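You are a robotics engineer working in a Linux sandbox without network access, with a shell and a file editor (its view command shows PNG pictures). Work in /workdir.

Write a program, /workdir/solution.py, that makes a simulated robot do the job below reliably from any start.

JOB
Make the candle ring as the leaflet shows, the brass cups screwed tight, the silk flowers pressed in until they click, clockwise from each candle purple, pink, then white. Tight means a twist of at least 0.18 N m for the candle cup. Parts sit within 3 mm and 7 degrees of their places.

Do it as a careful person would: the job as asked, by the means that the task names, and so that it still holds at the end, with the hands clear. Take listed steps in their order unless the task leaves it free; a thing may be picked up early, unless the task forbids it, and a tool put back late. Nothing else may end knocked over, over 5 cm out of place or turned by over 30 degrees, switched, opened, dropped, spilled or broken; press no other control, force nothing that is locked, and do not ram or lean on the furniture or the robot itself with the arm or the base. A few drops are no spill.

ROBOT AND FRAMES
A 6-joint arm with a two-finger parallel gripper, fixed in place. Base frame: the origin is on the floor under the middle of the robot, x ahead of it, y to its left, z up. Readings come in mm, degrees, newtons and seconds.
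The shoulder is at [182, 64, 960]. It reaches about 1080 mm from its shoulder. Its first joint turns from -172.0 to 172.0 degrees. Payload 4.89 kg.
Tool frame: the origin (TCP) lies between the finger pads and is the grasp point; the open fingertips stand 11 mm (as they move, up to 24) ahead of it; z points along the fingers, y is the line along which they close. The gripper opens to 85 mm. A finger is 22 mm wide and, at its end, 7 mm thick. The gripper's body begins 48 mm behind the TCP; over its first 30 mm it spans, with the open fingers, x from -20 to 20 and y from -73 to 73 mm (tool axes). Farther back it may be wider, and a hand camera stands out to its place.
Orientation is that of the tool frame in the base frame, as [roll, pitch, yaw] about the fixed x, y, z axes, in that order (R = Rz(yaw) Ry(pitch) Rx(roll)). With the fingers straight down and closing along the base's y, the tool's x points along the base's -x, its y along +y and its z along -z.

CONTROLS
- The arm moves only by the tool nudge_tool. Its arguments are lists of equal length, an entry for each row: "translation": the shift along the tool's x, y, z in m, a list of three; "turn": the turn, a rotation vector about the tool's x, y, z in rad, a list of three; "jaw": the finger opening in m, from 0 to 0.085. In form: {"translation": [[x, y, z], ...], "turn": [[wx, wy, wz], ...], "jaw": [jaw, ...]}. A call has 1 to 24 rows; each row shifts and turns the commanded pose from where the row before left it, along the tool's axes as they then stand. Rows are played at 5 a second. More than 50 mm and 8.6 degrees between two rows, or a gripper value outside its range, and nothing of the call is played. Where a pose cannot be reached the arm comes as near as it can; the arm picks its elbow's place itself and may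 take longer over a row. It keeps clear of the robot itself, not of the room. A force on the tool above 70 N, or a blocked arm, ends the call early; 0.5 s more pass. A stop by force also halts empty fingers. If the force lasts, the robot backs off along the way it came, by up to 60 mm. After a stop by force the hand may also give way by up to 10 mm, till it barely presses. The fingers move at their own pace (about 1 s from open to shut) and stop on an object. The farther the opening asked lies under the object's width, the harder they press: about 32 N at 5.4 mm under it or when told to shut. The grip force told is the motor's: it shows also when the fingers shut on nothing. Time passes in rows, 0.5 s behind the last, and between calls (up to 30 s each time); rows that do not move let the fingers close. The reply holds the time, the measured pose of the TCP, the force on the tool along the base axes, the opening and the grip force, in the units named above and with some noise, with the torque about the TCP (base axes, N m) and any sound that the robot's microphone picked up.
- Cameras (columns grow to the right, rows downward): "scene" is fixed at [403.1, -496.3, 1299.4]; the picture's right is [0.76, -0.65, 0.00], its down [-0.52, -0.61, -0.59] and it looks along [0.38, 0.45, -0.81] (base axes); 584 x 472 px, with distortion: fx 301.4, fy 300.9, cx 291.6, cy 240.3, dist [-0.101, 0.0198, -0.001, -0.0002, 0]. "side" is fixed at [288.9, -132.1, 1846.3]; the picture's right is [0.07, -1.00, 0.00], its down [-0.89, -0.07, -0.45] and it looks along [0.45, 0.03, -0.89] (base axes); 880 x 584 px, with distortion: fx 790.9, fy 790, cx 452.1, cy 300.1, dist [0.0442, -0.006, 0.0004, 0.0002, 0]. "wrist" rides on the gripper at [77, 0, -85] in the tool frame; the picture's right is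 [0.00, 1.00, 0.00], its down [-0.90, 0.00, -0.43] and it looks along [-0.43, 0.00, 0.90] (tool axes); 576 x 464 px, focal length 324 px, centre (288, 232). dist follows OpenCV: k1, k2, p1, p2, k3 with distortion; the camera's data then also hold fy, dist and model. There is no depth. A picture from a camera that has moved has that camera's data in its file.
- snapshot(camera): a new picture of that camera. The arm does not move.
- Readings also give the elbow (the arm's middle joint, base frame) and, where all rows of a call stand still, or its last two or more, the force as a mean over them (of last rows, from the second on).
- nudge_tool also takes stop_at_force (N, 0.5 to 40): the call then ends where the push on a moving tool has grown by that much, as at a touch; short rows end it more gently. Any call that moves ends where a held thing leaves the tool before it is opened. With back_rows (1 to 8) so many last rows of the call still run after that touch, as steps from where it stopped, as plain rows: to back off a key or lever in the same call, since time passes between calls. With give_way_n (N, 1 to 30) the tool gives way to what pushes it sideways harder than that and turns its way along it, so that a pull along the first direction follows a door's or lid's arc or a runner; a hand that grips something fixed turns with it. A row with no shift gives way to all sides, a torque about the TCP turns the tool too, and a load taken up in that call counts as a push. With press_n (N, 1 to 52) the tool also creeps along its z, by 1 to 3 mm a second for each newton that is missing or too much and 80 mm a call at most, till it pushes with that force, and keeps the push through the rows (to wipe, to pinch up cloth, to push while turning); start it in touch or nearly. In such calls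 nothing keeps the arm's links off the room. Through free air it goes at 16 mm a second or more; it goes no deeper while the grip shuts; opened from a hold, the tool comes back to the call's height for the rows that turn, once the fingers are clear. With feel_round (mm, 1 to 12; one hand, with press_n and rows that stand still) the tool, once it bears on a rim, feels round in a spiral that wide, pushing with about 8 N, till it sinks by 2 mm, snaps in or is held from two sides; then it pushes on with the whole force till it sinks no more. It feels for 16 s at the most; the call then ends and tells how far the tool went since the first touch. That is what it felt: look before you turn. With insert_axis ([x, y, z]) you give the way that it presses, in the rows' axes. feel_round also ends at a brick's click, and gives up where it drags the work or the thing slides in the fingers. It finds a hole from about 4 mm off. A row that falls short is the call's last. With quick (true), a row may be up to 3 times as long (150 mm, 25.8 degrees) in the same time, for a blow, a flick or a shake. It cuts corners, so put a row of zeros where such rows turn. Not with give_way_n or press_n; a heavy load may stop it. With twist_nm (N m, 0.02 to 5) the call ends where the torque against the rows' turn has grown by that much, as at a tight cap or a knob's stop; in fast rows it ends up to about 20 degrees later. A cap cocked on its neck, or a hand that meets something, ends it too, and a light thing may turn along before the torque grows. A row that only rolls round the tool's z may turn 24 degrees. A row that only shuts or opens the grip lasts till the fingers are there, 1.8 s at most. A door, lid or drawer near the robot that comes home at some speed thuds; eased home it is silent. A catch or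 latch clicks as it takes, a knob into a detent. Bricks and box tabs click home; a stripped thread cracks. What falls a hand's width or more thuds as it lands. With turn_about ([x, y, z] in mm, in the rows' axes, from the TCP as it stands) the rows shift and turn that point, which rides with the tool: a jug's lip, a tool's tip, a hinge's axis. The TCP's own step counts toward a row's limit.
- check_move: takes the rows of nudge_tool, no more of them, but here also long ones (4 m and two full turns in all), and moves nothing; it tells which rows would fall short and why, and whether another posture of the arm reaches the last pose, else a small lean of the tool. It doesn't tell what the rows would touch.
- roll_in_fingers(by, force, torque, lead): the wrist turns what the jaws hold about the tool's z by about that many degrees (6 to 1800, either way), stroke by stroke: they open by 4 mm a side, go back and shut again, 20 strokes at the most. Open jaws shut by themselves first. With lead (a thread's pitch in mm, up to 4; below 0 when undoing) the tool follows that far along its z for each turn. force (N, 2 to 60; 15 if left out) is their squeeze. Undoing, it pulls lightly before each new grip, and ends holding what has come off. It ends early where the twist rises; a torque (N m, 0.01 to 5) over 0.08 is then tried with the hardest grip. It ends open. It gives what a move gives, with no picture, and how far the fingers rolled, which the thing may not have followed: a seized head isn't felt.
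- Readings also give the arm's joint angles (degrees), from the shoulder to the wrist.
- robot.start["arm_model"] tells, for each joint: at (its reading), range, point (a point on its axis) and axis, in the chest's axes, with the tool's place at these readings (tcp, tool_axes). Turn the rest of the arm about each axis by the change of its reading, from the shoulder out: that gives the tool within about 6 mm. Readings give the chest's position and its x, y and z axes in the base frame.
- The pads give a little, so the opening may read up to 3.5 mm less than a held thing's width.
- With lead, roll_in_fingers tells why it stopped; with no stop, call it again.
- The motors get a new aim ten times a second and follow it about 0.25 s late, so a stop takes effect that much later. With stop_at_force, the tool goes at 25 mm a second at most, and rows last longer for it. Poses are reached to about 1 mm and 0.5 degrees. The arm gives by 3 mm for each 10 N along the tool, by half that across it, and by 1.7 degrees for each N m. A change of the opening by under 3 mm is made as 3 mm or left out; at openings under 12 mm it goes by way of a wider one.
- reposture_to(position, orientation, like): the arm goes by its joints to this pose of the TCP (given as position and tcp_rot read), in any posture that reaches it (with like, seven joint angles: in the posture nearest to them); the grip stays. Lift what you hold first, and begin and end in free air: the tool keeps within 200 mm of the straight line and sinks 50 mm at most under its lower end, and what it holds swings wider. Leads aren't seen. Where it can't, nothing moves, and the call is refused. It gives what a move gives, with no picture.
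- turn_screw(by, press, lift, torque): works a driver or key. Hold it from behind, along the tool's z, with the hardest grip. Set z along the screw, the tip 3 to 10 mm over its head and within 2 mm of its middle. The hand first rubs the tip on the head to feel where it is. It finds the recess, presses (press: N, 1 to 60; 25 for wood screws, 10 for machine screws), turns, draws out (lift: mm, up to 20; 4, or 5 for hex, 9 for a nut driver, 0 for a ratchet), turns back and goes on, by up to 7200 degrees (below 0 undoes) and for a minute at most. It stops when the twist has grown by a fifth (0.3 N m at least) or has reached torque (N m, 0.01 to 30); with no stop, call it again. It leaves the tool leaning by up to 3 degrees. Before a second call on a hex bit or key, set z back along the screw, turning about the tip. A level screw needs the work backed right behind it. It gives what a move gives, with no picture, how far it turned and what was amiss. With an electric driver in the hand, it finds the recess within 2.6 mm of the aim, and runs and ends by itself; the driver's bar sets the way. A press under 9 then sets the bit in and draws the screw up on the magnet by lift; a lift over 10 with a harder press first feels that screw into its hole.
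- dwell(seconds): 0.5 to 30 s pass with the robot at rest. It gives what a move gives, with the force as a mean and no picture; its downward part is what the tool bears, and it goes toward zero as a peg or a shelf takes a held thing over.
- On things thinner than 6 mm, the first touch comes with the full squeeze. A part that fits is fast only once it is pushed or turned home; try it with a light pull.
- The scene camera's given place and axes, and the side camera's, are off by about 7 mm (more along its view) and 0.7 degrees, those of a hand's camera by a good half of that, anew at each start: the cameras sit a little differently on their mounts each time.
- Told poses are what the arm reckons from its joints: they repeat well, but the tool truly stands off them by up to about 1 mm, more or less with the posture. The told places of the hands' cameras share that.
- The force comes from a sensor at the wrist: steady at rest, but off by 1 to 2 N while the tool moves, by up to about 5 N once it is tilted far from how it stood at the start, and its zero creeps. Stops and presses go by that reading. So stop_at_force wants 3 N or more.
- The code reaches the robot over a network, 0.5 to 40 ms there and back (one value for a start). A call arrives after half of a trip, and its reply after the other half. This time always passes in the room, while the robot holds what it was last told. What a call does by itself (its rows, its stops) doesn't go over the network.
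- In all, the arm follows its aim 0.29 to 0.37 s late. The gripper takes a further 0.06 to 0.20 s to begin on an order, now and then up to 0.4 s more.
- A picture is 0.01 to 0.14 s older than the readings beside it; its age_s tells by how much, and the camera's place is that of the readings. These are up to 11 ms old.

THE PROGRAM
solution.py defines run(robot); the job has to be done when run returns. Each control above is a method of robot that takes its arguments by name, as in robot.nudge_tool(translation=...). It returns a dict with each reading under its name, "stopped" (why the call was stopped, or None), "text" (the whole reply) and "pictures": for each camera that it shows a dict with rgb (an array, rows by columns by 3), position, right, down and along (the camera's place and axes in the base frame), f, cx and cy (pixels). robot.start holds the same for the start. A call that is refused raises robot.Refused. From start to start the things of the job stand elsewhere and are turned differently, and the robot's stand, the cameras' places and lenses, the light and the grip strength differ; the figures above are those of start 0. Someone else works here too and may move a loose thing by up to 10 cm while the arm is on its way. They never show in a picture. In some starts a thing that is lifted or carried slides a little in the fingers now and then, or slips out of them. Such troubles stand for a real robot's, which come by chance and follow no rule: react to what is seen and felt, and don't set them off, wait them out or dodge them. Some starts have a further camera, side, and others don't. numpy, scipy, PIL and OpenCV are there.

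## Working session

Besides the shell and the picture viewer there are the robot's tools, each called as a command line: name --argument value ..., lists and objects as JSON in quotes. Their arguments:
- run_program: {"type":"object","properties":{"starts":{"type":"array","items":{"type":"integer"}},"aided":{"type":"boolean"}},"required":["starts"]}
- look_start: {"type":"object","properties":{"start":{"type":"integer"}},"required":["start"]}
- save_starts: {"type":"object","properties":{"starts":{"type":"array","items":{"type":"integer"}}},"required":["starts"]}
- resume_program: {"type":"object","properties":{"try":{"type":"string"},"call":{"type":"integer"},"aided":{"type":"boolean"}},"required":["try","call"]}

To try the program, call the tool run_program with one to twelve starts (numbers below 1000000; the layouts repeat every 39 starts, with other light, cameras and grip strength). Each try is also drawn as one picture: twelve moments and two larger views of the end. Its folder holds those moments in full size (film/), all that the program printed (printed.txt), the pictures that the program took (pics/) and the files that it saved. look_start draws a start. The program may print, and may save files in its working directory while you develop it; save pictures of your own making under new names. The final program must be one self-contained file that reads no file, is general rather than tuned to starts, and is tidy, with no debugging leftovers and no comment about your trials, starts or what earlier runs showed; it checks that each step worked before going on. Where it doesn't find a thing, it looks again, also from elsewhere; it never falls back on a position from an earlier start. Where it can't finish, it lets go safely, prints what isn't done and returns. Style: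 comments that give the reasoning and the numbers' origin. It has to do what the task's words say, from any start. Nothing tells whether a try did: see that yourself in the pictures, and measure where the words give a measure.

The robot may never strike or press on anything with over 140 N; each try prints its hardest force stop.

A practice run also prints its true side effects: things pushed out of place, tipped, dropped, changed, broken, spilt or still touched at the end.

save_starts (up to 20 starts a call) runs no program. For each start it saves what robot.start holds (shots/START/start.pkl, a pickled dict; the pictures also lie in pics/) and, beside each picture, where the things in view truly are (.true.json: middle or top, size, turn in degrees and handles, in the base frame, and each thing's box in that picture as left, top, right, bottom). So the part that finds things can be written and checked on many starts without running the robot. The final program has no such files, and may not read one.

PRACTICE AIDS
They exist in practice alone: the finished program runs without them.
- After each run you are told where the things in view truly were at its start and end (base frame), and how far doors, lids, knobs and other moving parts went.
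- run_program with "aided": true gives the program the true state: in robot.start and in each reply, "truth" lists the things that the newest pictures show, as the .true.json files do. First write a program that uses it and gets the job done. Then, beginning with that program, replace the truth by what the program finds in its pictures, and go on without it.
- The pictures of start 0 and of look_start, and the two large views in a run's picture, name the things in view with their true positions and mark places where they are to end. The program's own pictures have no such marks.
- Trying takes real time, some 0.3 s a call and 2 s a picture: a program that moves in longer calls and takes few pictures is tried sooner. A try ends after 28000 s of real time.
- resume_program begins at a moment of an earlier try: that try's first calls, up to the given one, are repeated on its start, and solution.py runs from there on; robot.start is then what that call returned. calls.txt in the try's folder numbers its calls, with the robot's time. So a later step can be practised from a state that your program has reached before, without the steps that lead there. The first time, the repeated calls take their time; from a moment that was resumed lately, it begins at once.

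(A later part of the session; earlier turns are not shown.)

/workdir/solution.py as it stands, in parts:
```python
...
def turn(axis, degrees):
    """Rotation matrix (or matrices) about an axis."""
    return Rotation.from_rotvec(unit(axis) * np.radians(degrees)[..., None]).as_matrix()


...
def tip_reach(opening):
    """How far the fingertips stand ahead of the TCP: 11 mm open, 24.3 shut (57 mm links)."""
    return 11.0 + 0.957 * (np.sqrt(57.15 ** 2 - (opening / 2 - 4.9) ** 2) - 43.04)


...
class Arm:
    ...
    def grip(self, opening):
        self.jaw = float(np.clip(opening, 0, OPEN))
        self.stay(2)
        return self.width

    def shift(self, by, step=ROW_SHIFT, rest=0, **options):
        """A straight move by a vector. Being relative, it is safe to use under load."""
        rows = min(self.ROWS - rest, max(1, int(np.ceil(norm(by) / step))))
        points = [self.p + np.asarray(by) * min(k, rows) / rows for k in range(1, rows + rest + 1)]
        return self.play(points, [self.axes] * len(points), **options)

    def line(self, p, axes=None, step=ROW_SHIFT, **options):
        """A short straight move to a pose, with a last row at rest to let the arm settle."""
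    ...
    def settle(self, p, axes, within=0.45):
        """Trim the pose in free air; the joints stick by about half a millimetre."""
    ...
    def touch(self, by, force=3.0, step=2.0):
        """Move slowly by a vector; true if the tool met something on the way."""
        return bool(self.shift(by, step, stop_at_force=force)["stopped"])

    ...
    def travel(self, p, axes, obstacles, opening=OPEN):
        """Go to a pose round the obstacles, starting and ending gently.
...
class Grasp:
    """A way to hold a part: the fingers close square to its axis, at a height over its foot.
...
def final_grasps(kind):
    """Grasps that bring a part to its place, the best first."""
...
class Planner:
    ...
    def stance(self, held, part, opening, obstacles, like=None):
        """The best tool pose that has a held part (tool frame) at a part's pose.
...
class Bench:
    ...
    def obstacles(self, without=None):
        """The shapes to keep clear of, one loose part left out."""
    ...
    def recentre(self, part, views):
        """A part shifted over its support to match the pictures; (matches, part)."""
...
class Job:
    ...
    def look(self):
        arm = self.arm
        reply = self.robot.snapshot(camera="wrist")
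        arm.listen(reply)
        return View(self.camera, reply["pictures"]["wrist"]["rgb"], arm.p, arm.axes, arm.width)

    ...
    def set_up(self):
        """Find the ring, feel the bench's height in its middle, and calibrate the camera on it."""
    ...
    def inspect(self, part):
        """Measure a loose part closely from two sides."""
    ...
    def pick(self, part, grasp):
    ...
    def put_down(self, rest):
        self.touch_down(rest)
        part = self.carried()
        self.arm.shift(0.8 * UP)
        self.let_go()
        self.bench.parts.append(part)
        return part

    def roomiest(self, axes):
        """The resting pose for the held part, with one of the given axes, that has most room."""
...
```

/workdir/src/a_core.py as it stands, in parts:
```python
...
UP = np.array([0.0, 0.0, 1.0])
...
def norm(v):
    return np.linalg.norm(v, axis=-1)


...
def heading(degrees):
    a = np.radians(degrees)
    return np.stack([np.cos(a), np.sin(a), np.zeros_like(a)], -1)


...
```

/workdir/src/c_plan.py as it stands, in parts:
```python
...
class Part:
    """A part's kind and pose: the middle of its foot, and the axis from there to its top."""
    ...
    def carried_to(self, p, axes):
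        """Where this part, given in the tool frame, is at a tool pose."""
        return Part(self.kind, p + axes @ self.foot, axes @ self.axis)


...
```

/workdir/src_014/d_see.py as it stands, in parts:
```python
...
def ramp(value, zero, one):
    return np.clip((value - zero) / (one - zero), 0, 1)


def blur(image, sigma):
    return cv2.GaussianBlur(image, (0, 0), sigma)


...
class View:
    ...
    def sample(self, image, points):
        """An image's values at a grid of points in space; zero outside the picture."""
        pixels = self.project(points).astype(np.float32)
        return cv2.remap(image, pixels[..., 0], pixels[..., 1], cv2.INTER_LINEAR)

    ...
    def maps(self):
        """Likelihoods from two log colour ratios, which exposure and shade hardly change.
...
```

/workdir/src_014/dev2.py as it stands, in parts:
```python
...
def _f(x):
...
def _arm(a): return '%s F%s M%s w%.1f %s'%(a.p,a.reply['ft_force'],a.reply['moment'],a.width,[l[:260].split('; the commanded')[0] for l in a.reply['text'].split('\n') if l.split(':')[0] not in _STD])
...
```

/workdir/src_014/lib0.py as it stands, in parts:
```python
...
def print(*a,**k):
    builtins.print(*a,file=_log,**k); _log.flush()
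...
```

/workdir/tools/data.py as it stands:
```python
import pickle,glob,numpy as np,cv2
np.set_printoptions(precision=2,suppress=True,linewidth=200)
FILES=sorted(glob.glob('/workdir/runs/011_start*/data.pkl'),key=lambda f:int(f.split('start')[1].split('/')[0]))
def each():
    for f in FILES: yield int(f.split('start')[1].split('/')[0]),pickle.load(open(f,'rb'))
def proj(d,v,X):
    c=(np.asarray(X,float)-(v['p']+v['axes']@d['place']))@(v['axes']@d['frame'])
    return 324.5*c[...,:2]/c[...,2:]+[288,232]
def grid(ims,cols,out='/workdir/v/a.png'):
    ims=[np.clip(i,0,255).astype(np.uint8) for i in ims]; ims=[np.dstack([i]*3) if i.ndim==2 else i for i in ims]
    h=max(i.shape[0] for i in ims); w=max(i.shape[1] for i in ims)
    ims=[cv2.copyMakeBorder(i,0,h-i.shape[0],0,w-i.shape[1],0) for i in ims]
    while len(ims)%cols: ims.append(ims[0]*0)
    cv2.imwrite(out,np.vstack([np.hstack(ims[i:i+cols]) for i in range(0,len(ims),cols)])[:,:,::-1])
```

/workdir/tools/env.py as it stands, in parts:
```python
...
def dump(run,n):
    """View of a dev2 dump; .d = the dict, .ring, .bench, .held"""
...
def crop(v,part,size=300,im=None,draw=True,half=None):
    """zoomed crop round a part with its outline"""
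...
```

View /workdir/v/a.png

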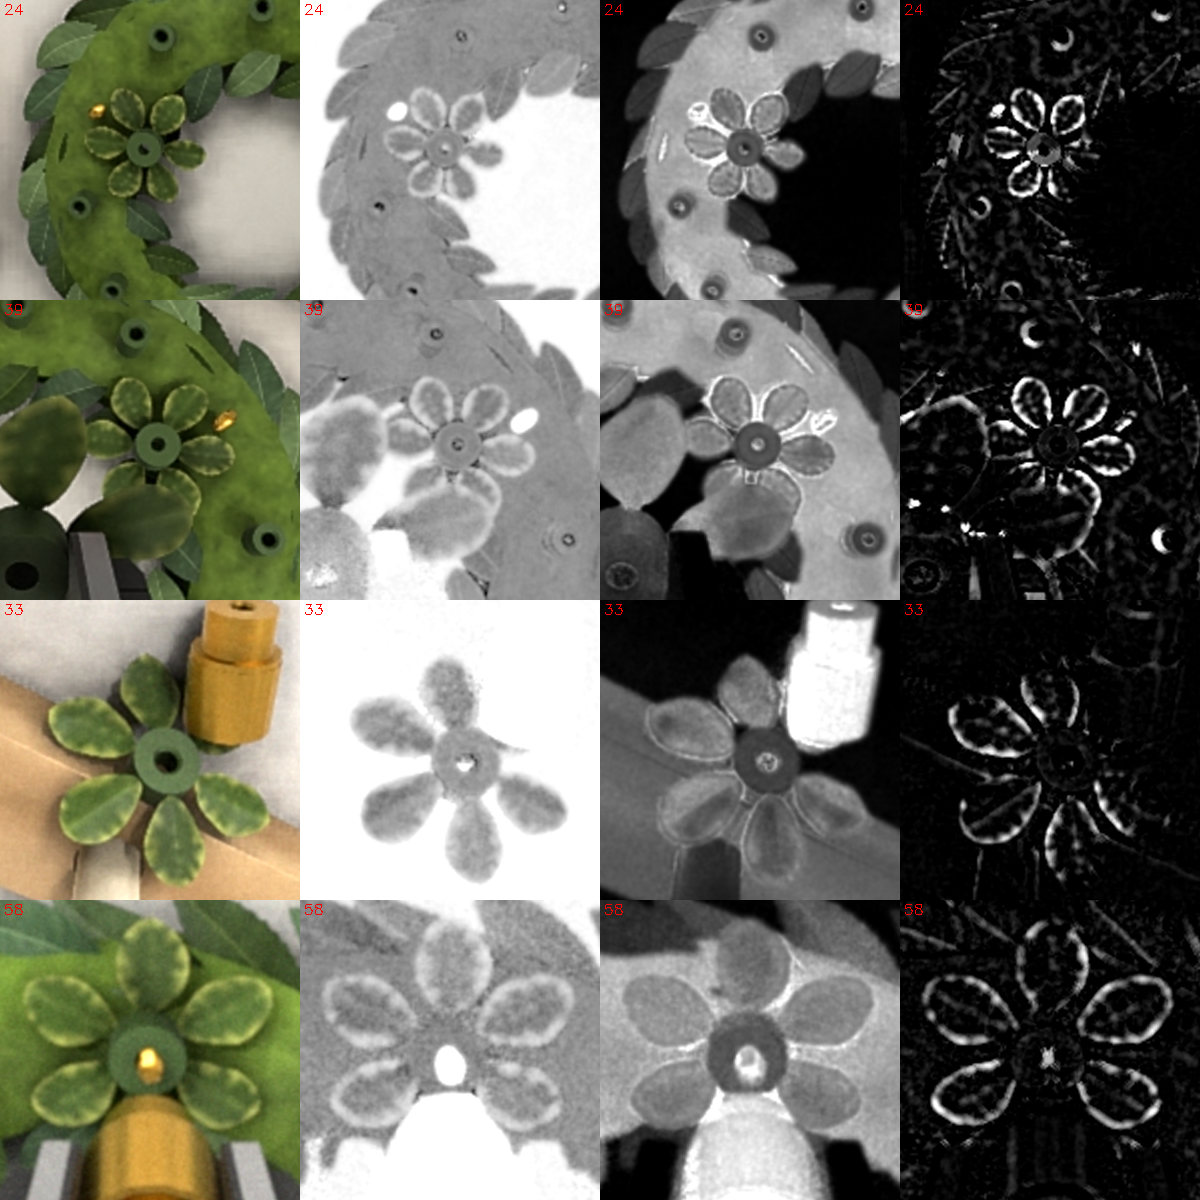

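```bash
cd /workdir && cat > /tmp/a.py <<'EOF'
exec(open('/workdir/tools/env.py').read())
import re,glob
np.set_printoptions(precision=2,suppress=True,linewidth=200)
def ry(v):
    r,g,b=np.moveaxis(np.log(blur(v.rgb/v.camera.grey,0.8)+6),-1,0); return (r-g).astype(np.float32),((r+g)/2-b).astype(np.float32)
for d in sorted(glob.glob('runs/01[45]_start*')):
    run=d[5:]
    for n in range(10,30):
        v=dump(run,n)
        if 'pick' in v.d['by']: break
    vs=[dump(run,k) for k in (n-2,n-1,n)]
    parts=[p for p in v.bench.parts if p.kind=='collar']
    part=min(parts,key=lambda p:norm(p.foot-v.p))
    out=[]
    for u in vs[:2]:
        red,yel=ry(u)
        ann=part.foot+np.arange(16,30,1.)[:,None,None]*heading(np.arange(0,360,3))+6*UP
        g=u.sample(u.maps['green'],ann)>0.99
        hub=part.foot+np.arange(6,9,1.)[:,None,None]*heading(np.arange(0,360,10))+12*UP
        out.append('leaf %s hub %.2f'%(np.percentile(u.sample(yel,ann)[g],[10,50,90]),np.median(u.sample(yel,hub))))
    u=dump(run,9); u2=dump(run,n-6 if n>20 else 11)
    ring=v.ring
    for k in range(8,n):
        u=dump(run,k)
        if u.d['by'][-2:]==['set_up','look_at'] or 'set_up' in u.d['by'] and 'look_at' in u.d['by']: break
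    u.camera=v.camera; red,yel=ry(u)
    moss=ring.centre+np.arange(102,128,2.)[:,None,None]*heading(ring.yaw+15+np.arange(0,360,30))+20*UP
    ok=u.sample(u.clear,moss)>0.9
    # height profile
    prof=[]
    for r0 in (14,20,26,32):
        hs=np.arange(-2,16,0.5); sc=[]
        for h in hs:
            ann=part.foot+np.arange(r0-3,r0+3,0.5)[:,None,None]*heading(np.arange(0,360,2))+h*UP
            a,b=[x.sample(x.maps['green'],ann) for x in vs[:2]]
            sc.append(np.abs(a-b).mean())
        prof.append(hs[np.argmin(sc)])
    print(run,*out,'moss',np.percentile(u.sample(yel,moss)[ok],[5,50,95]),'prof',np.array(prof))
EOF
python3 /tmp/a.py
```

```text
014_start39 leaf [0.26 0.37 0.47] hub 0.18 leaf [0.42 0.49 0.57] hub 0.32 moss [0.58 0.68 0.76] prof [5. 6. 7. 7.]
014_start46 leaf [0.41 0.49 0.54] hub 0.30 leaf [0.32 0.41 0.51] hub 0.23 moss [0.58 0.69 0.77] prof [4.5 5.5 6.5 6.5]
014_start50 leaf [0.46 0.53 0.61] hub 0.34 leaf [0.46 0.56 0.64] hub 0.36 moss [0.61 0.72 0.8 ] prof [4.  5.5 6.5 6.5]
014_start62 leaf [0.43 0.5  0.57] hub 0.32 leaf [0.37 0.46 0.55] hub 0.27 moss [0.58 0.68 0.76] prof [4.5 5.5 6.5 6.5]
015_start40 leaf [0.4  0.48 0.56] hub 0.31 leaf [0.39 0.47 0.55] hub 0.26 moss [0.57 0.68 0.77] prof [4.5 6.  7.  7. ]
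015_start42 leaf [0.25 0.35 0.46] hub 0.17 leaf [0.43 0.51 0.59] hub 0.33 moss [0.59 0.69 0.79] prof [4.5 6.  7.  7. ]
015_start43 leaf [0.42 0.5  0.56] hub 0.32 leaf [0.41 0.48 0.56] hub 0.30 moss [0.59 0.69 0.79] prof [4.5 5.5 6.5 6.5]
015_start44 leaf [0.38 0.47 0.54] hub 0.27 leaf [0.45 0.53 0.6 ] hub 0.36 moss [0.6  0.7  0.79] prof [4.5 5.5 6.5 6.5]
015_start45 leaf [0.42 0.49 0.57] hub 0.32 leaf [0.43 0.52 0.58] hub 0.33 moss [0.58 0.69 0.77] prof [3.5 5.5 6.5 6.5]
015_start47 leaf [0.28 0.36 0.47] hub 0.17 leaf [0.43 0.51 0.58] hub 0.34 moss [0.58 0.68 0.76] prof [5.  6.  6.5 7. ]
015_start48 leaf [0.42 0.49 0.56] hub 0.31 leaf [0.42 0.51 0.57] hub 0.33 moss [0.59 0.69 0.77] prof [4.5 6.  7.  6.5]
015_start49 leaf [0.3  0.4  0.51] hub 0.20 leaf [0.44 0.52 0.58] hub 0.33 moss [0.6  0.71 0.79] prof [5. 6. 7. 7.]
015_start51 leaf [0.31 0.41 0.52] hub 0.20 leaf [0.46 0.54 0.61] hub 0.36 moss [0.63 0.72 0.8 ] prof [5.5 6.  7.  6.5]
015_start52 leaf [0.28 0.37 0.48] hub 0.18 leaf [0.43 0.51 0.57] hub 0.33 moss [0.6  0.71 0.79] prof [6.  7.  8.  7.5]
015_start56 leaf [0.41 0.49 0.56] hub 0.31 leaf [0.32 0.41 0.52] hub 0.23 moss [0.58 0.69 0.76] prof [5.  6.  6.5 7. ]
015_start69 leaf [0.31 0.41 0.53] hub 0.21 leaf [0.46 0.55 0.64] hub 0.37 moss [0.61 0.72 0.81] prof [5.  5.5 6.5 6.5]
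```

```bash
cd /workdir && cat build.sh && cat > src/x1.py <<'EOF'

def run(robot):
    job=Job(robot); arm=job.arm
    job.set_up(); bench,planner=job.bench,job.planner
    def tr(name):
        for t in arm.reply.get('truth',[]) or []:
            if 'collar' in t['name']: print(name,t)
    loose=[p for p in bench.parts if p.kind=='collar']
    g=Grasp('collar',5,68,0,3.8,14)
    part=max(loose,key=lambda p:planner.stance(g.part,p,g.opening,bench.obstacles(p)).room-norm(p.foot)/50)
    part=job.inspect(part)
    job.pick(part,final_grasps('collar')[0])
    part=job.put_down(job.roomiest([UP]))
    part=job.inspect(part)
    st=planner.stance(g.part,part,g.opening,bench.obstacles(part)); print('stance',_f(st))
    arm.travel(st.p+45*UP,st.axes,bench.obstacles(),g.opening)
    for spin in (0,15,30,45):
        axes=turn(UP,spin)@st.axes
        arm.line(st.p+45*UP,axes); v=job.look()
        m,part2=bench.recentre(part,[v])
        p=st.p+part2.foot-part.foot
        arm.settle(p+15*UP,axes)
        felt=arm.touch(-15*UP,4,2.0); print('felt',felt,arm.p)
        w=arm.grip(0); print('spin',spin,'w',w,_arm(arm)); job.look()
        arm.grip(g.opening); arm.shift(45*UP)
    # probes on the leaves
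    m,part=bench.recentre(part,[job.look()])
    arm.grip(0)
    for r in (20,26,33,38):
        for a in (0,30):
            axes=turn(UP,a)@st.axes
            q=part.foot+r*axes[:,1]+(tip_reach(0)+16)*UP
            arm.line(q+10*UP,axes); arm.settle(q,axes)
            arm.touch(-20*UP,3,1.0); print('probe',r,a,'h %.1f'%(arm.p[2]-tip_reach(0)-bench.level)); arm.shift(20*UP)
    arm.shift(60*UP)
EOF
cat src/dev2.py src/x1.py > /tmp/x.py && ./build.sh /tmp/x.py && tail -3 solution.py
```

```text
#!/bin/bash
# ./build.sh [extra files...]  -> solution.py
cd /workdir; cat src/a_core.py src/b_arm.py src/c_plan.py src/d_see.py src/e_find.py src/f_job.py "$@" > solution.py; python -c "import ast;ast.parse(open('solution.py').read())"
            arm.line(q+10*UP,axes); arm.settle(q,axes)
            arm.touch(-20*UP,3,1.0); print('probe',r,a,'h %.1f'%(arm.p[2]-tip_reach(0)-bench.level)); arm.shift(20*UP)
    arm.shift(60*UP)
```

run_program --starts '[43]'

```text
start 43: the program ran to its end; ended at 229 s after 147 calls; force stops 0; side effects: none; picture: runs/016_start43/film.png
truly, at the start (base frame, mm): moss ring middle [722.0, -57.0, 761.0], turned -90.0 degrees; leaf collar middle [573.0, 166.0, 746.0], turned -93.0 degrees; dinner candle middle [738.0, 331.0, 811.0], turned -92.0 degrees; leaf collar middle [610.0, 270.0, 746.0], turned -86.0 degrees; dinner candle middle [735.0, 251.0, 811.0], turned -92.0 degrees; leaf collar middle [613.0, 452.0, 746.0], turned 152.0 degrees; dinner candle middle [731.0, 171.0, 811.0], turned -92.0 degrees; candle cup middle [860.0, 143.0, 754.0], turned 79.0 degrees; candle cup middle [568.0, 354.0, 754.0], turned -177.0 degrees; candle cup middle [943.0, 186.0, 754.0], turned -60.0 degrees; silk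 chrysanthemum middle [550.0, -264.0, 767.0], turned -92.0 degrees; silk chrysanthemum middle [629.0, -349.0, 767.0], turned -92.0 degrees; silk chrysanthemum middle [640.0, -508.0, 761.0], turned -94.0 degrees; silk rose middle [548.0, -348.0, 777.0], turned -92.0 degrees; silk rose middle [551.0, -561.0, 771.0], turned -91.0 degrees; silk rose middle [715.0, -272.0, 777.0], turned -92.0 degrees
truly, at the end (base frame, mm): moss ring middle [722.0, -57.0, 761.0], turned -90.0 degrees; leaf collar middle [638.0, 184.0, 746.0], turned -50.0 degrees; dinner candle middle [738.0, 331.0, 811.0], turned -92.0 degrees; leaf collar middle [610.0, 270.0, 746.0], turned -86.0 degrees; dinner candle middle [735.0, 251.0, 811.0], turned -92.0 degrees; leaf collar middle [613.0, 452.0, 746.0], turned 152.0 degrees; dinner candle middle [731.0, 171.0, 811.0], turned -92.0 degrees; candle cup middle [860.0, 143.0, 754.0], turned 79.0 degrees; candle cup middle [568.0, 354.0, 754.0], turned -177.0 degrees; candle cup middle [943.0, 186.0, 754.0], turned -60.0 degrees; silk chrysanthemum middle [550.0, -264.0, 767.0], turned -92.0 degrees; silk chrysanthemum middle [629.0, -349.0, 767.0], turned -92.0 degrees; silk chrysanthemum middle [640.0, -508.0, 761.0], turned -94.0 degrees; silk rose middle [548.0, -348.0, 777.0], turned -92.0 degrees; silk rose middle [551.0, -561.0, 771.0], turned -91.0 degrees; silk rose middle [715.0, -272.0, 777.0], turned -92.0 degrees
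```

```bash
cd /workdir && grep -E "spin|probe|felt|stance|pick" runs/016_start43/log.txt | cut -c1-170; cat > /tmp/a.py <<'EOF'
exec(open('/workdir/tools/env.py').read())
import glob
fs=sorted(glob.glob('runs/016_start43/v*.pkl'))[-9:-1]
ims=[]
for f in fs:
    v=dump('016_start43',int(f[-7:-4])); ims.append(crop(v,Part('collar',[638,184,740]),draw=False,half=130))
cv2.imwrite('v/a.png',np.vstack([np.hstack(ims[i:i+4]) for i in range(0,len(ims),4)])[...,::-1])
EOF
python3 /tmp/a.py
```

```text
  85.5 pick (<collar [573.2 166.4 740. ] t0.0 y0> <G sl0 w22>) -> None w21.5 held <collar [ 0.2  0.  32.9] t180.0 y-90> 
 101.9 stance <S 40.2 [615.  163.8 758.1] z[ 0.  0. -1.]>
 113.9 felt False [614.  163.8 758.2]
 115.3 spin 0 w 73.7 [614.1 163.8 759.1] F[-0.9, 0.9, 3.8] M[-0.1, -0.06, 0.0] w73.7 []
 125.8 felt False [614.3 164.8 758.4]
 128.0 spin 15 w 32.8 [616.1 165.7 770.6] F[-4.3, -0.5, 34.0] M[-0.02, 0.07, 0.02] w32.8 []
 136.2 felt False [614.4 166.9 757.8]
 138.4 spin 30 w 72.8 [614.4 166.9 758.1] F[0.0, 0.8, 0.7] M[-0.1, 0.0, 0.02] w72.8 []
 149.1 felt False [614.  166.9 758.2]
 151.4 spin 45 w 64.7 [613.9 166.8 758.5] F[-0.8, 0.2, 3.8] M[0.0, -0.05, 0.0] w64.7 []
 165.4 probe 20 0 h 6.0
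 172.3 probe 20 30 h 6.0
 182.7 probe 26 0 h 5.6
 192.5 probe 26 30 h 5.9
 199.8 probe 33 0 h 4.5
 210.6 probe 33 30 h 4.4
 219.1 probe 38 0 h 2.2
 227.1 probe 38 30 h -0.2
```

View /workdir/v/a.png

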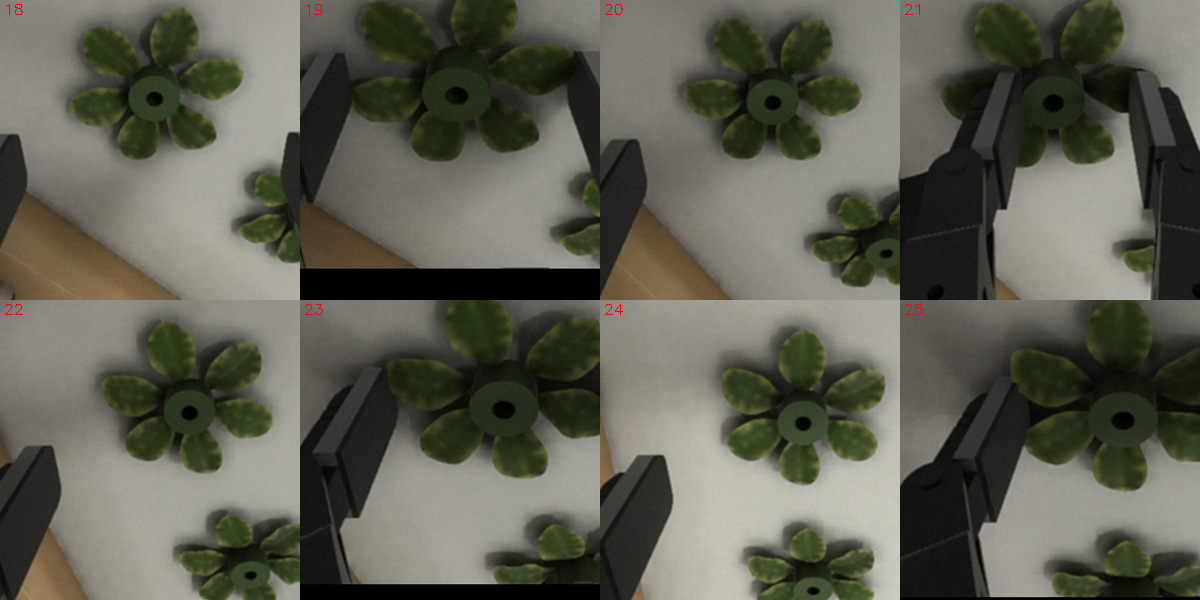

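```bash
cd /workdir
cat > /tmp/a.py <<'EOF'
exec(open('/workdir/tools/env.py').read())
rows=[]
def find(run,kind,by):
    for n in range(20,200):
        v=dump(run,n)
        if v.held is not None and v.held.kind==kind and by in v.d['by']: return v
items=[]
for run,kind in [('015_start43','pink'),('015_start45','purple'),('015_start48','white')]:
    v=find(run,kind,'insert'); items.append((v,v.held.carried_to(v.p,v.axes),60))
items.append((dump('015_start49',24),Part('collar',[669,-169,765]),110))
for v,part,half in items:
    r,g,b=np.moveaxis(np.log(blur(v.rgb/v.camera.grey,0.8)+6),-1,0)
    red,yel=r-g,(r+g)/2-b
    hue=np.degrees(np.arctan2(yel,red))
    g3=lambda x:np.repeat((x*255).clip(0,255)[...,None],3,2)
    G=v.maps['green']
    hub=G*ramp(hue,118,126); leaf=G*ramp(hue,126,118)*ramp(yel,0.64,0.56); moss=G*ramp(hue,126,118)*ramp(yel,0.56,0.64)
    rows.append(np.hstack([crop(v,part,draw=False,half=half*1.5,im=im) for im in (v.rgb*1.5,g3((hue-90)/60*G),g3(yel),np.stack([leaf,moss,hub],-1)*255)]))
cv2.imwrite('v/a.png',np.vstack(rows)[...,::-1])
EOF
python3 /tmp/a.py
```

```text
(no output)
```

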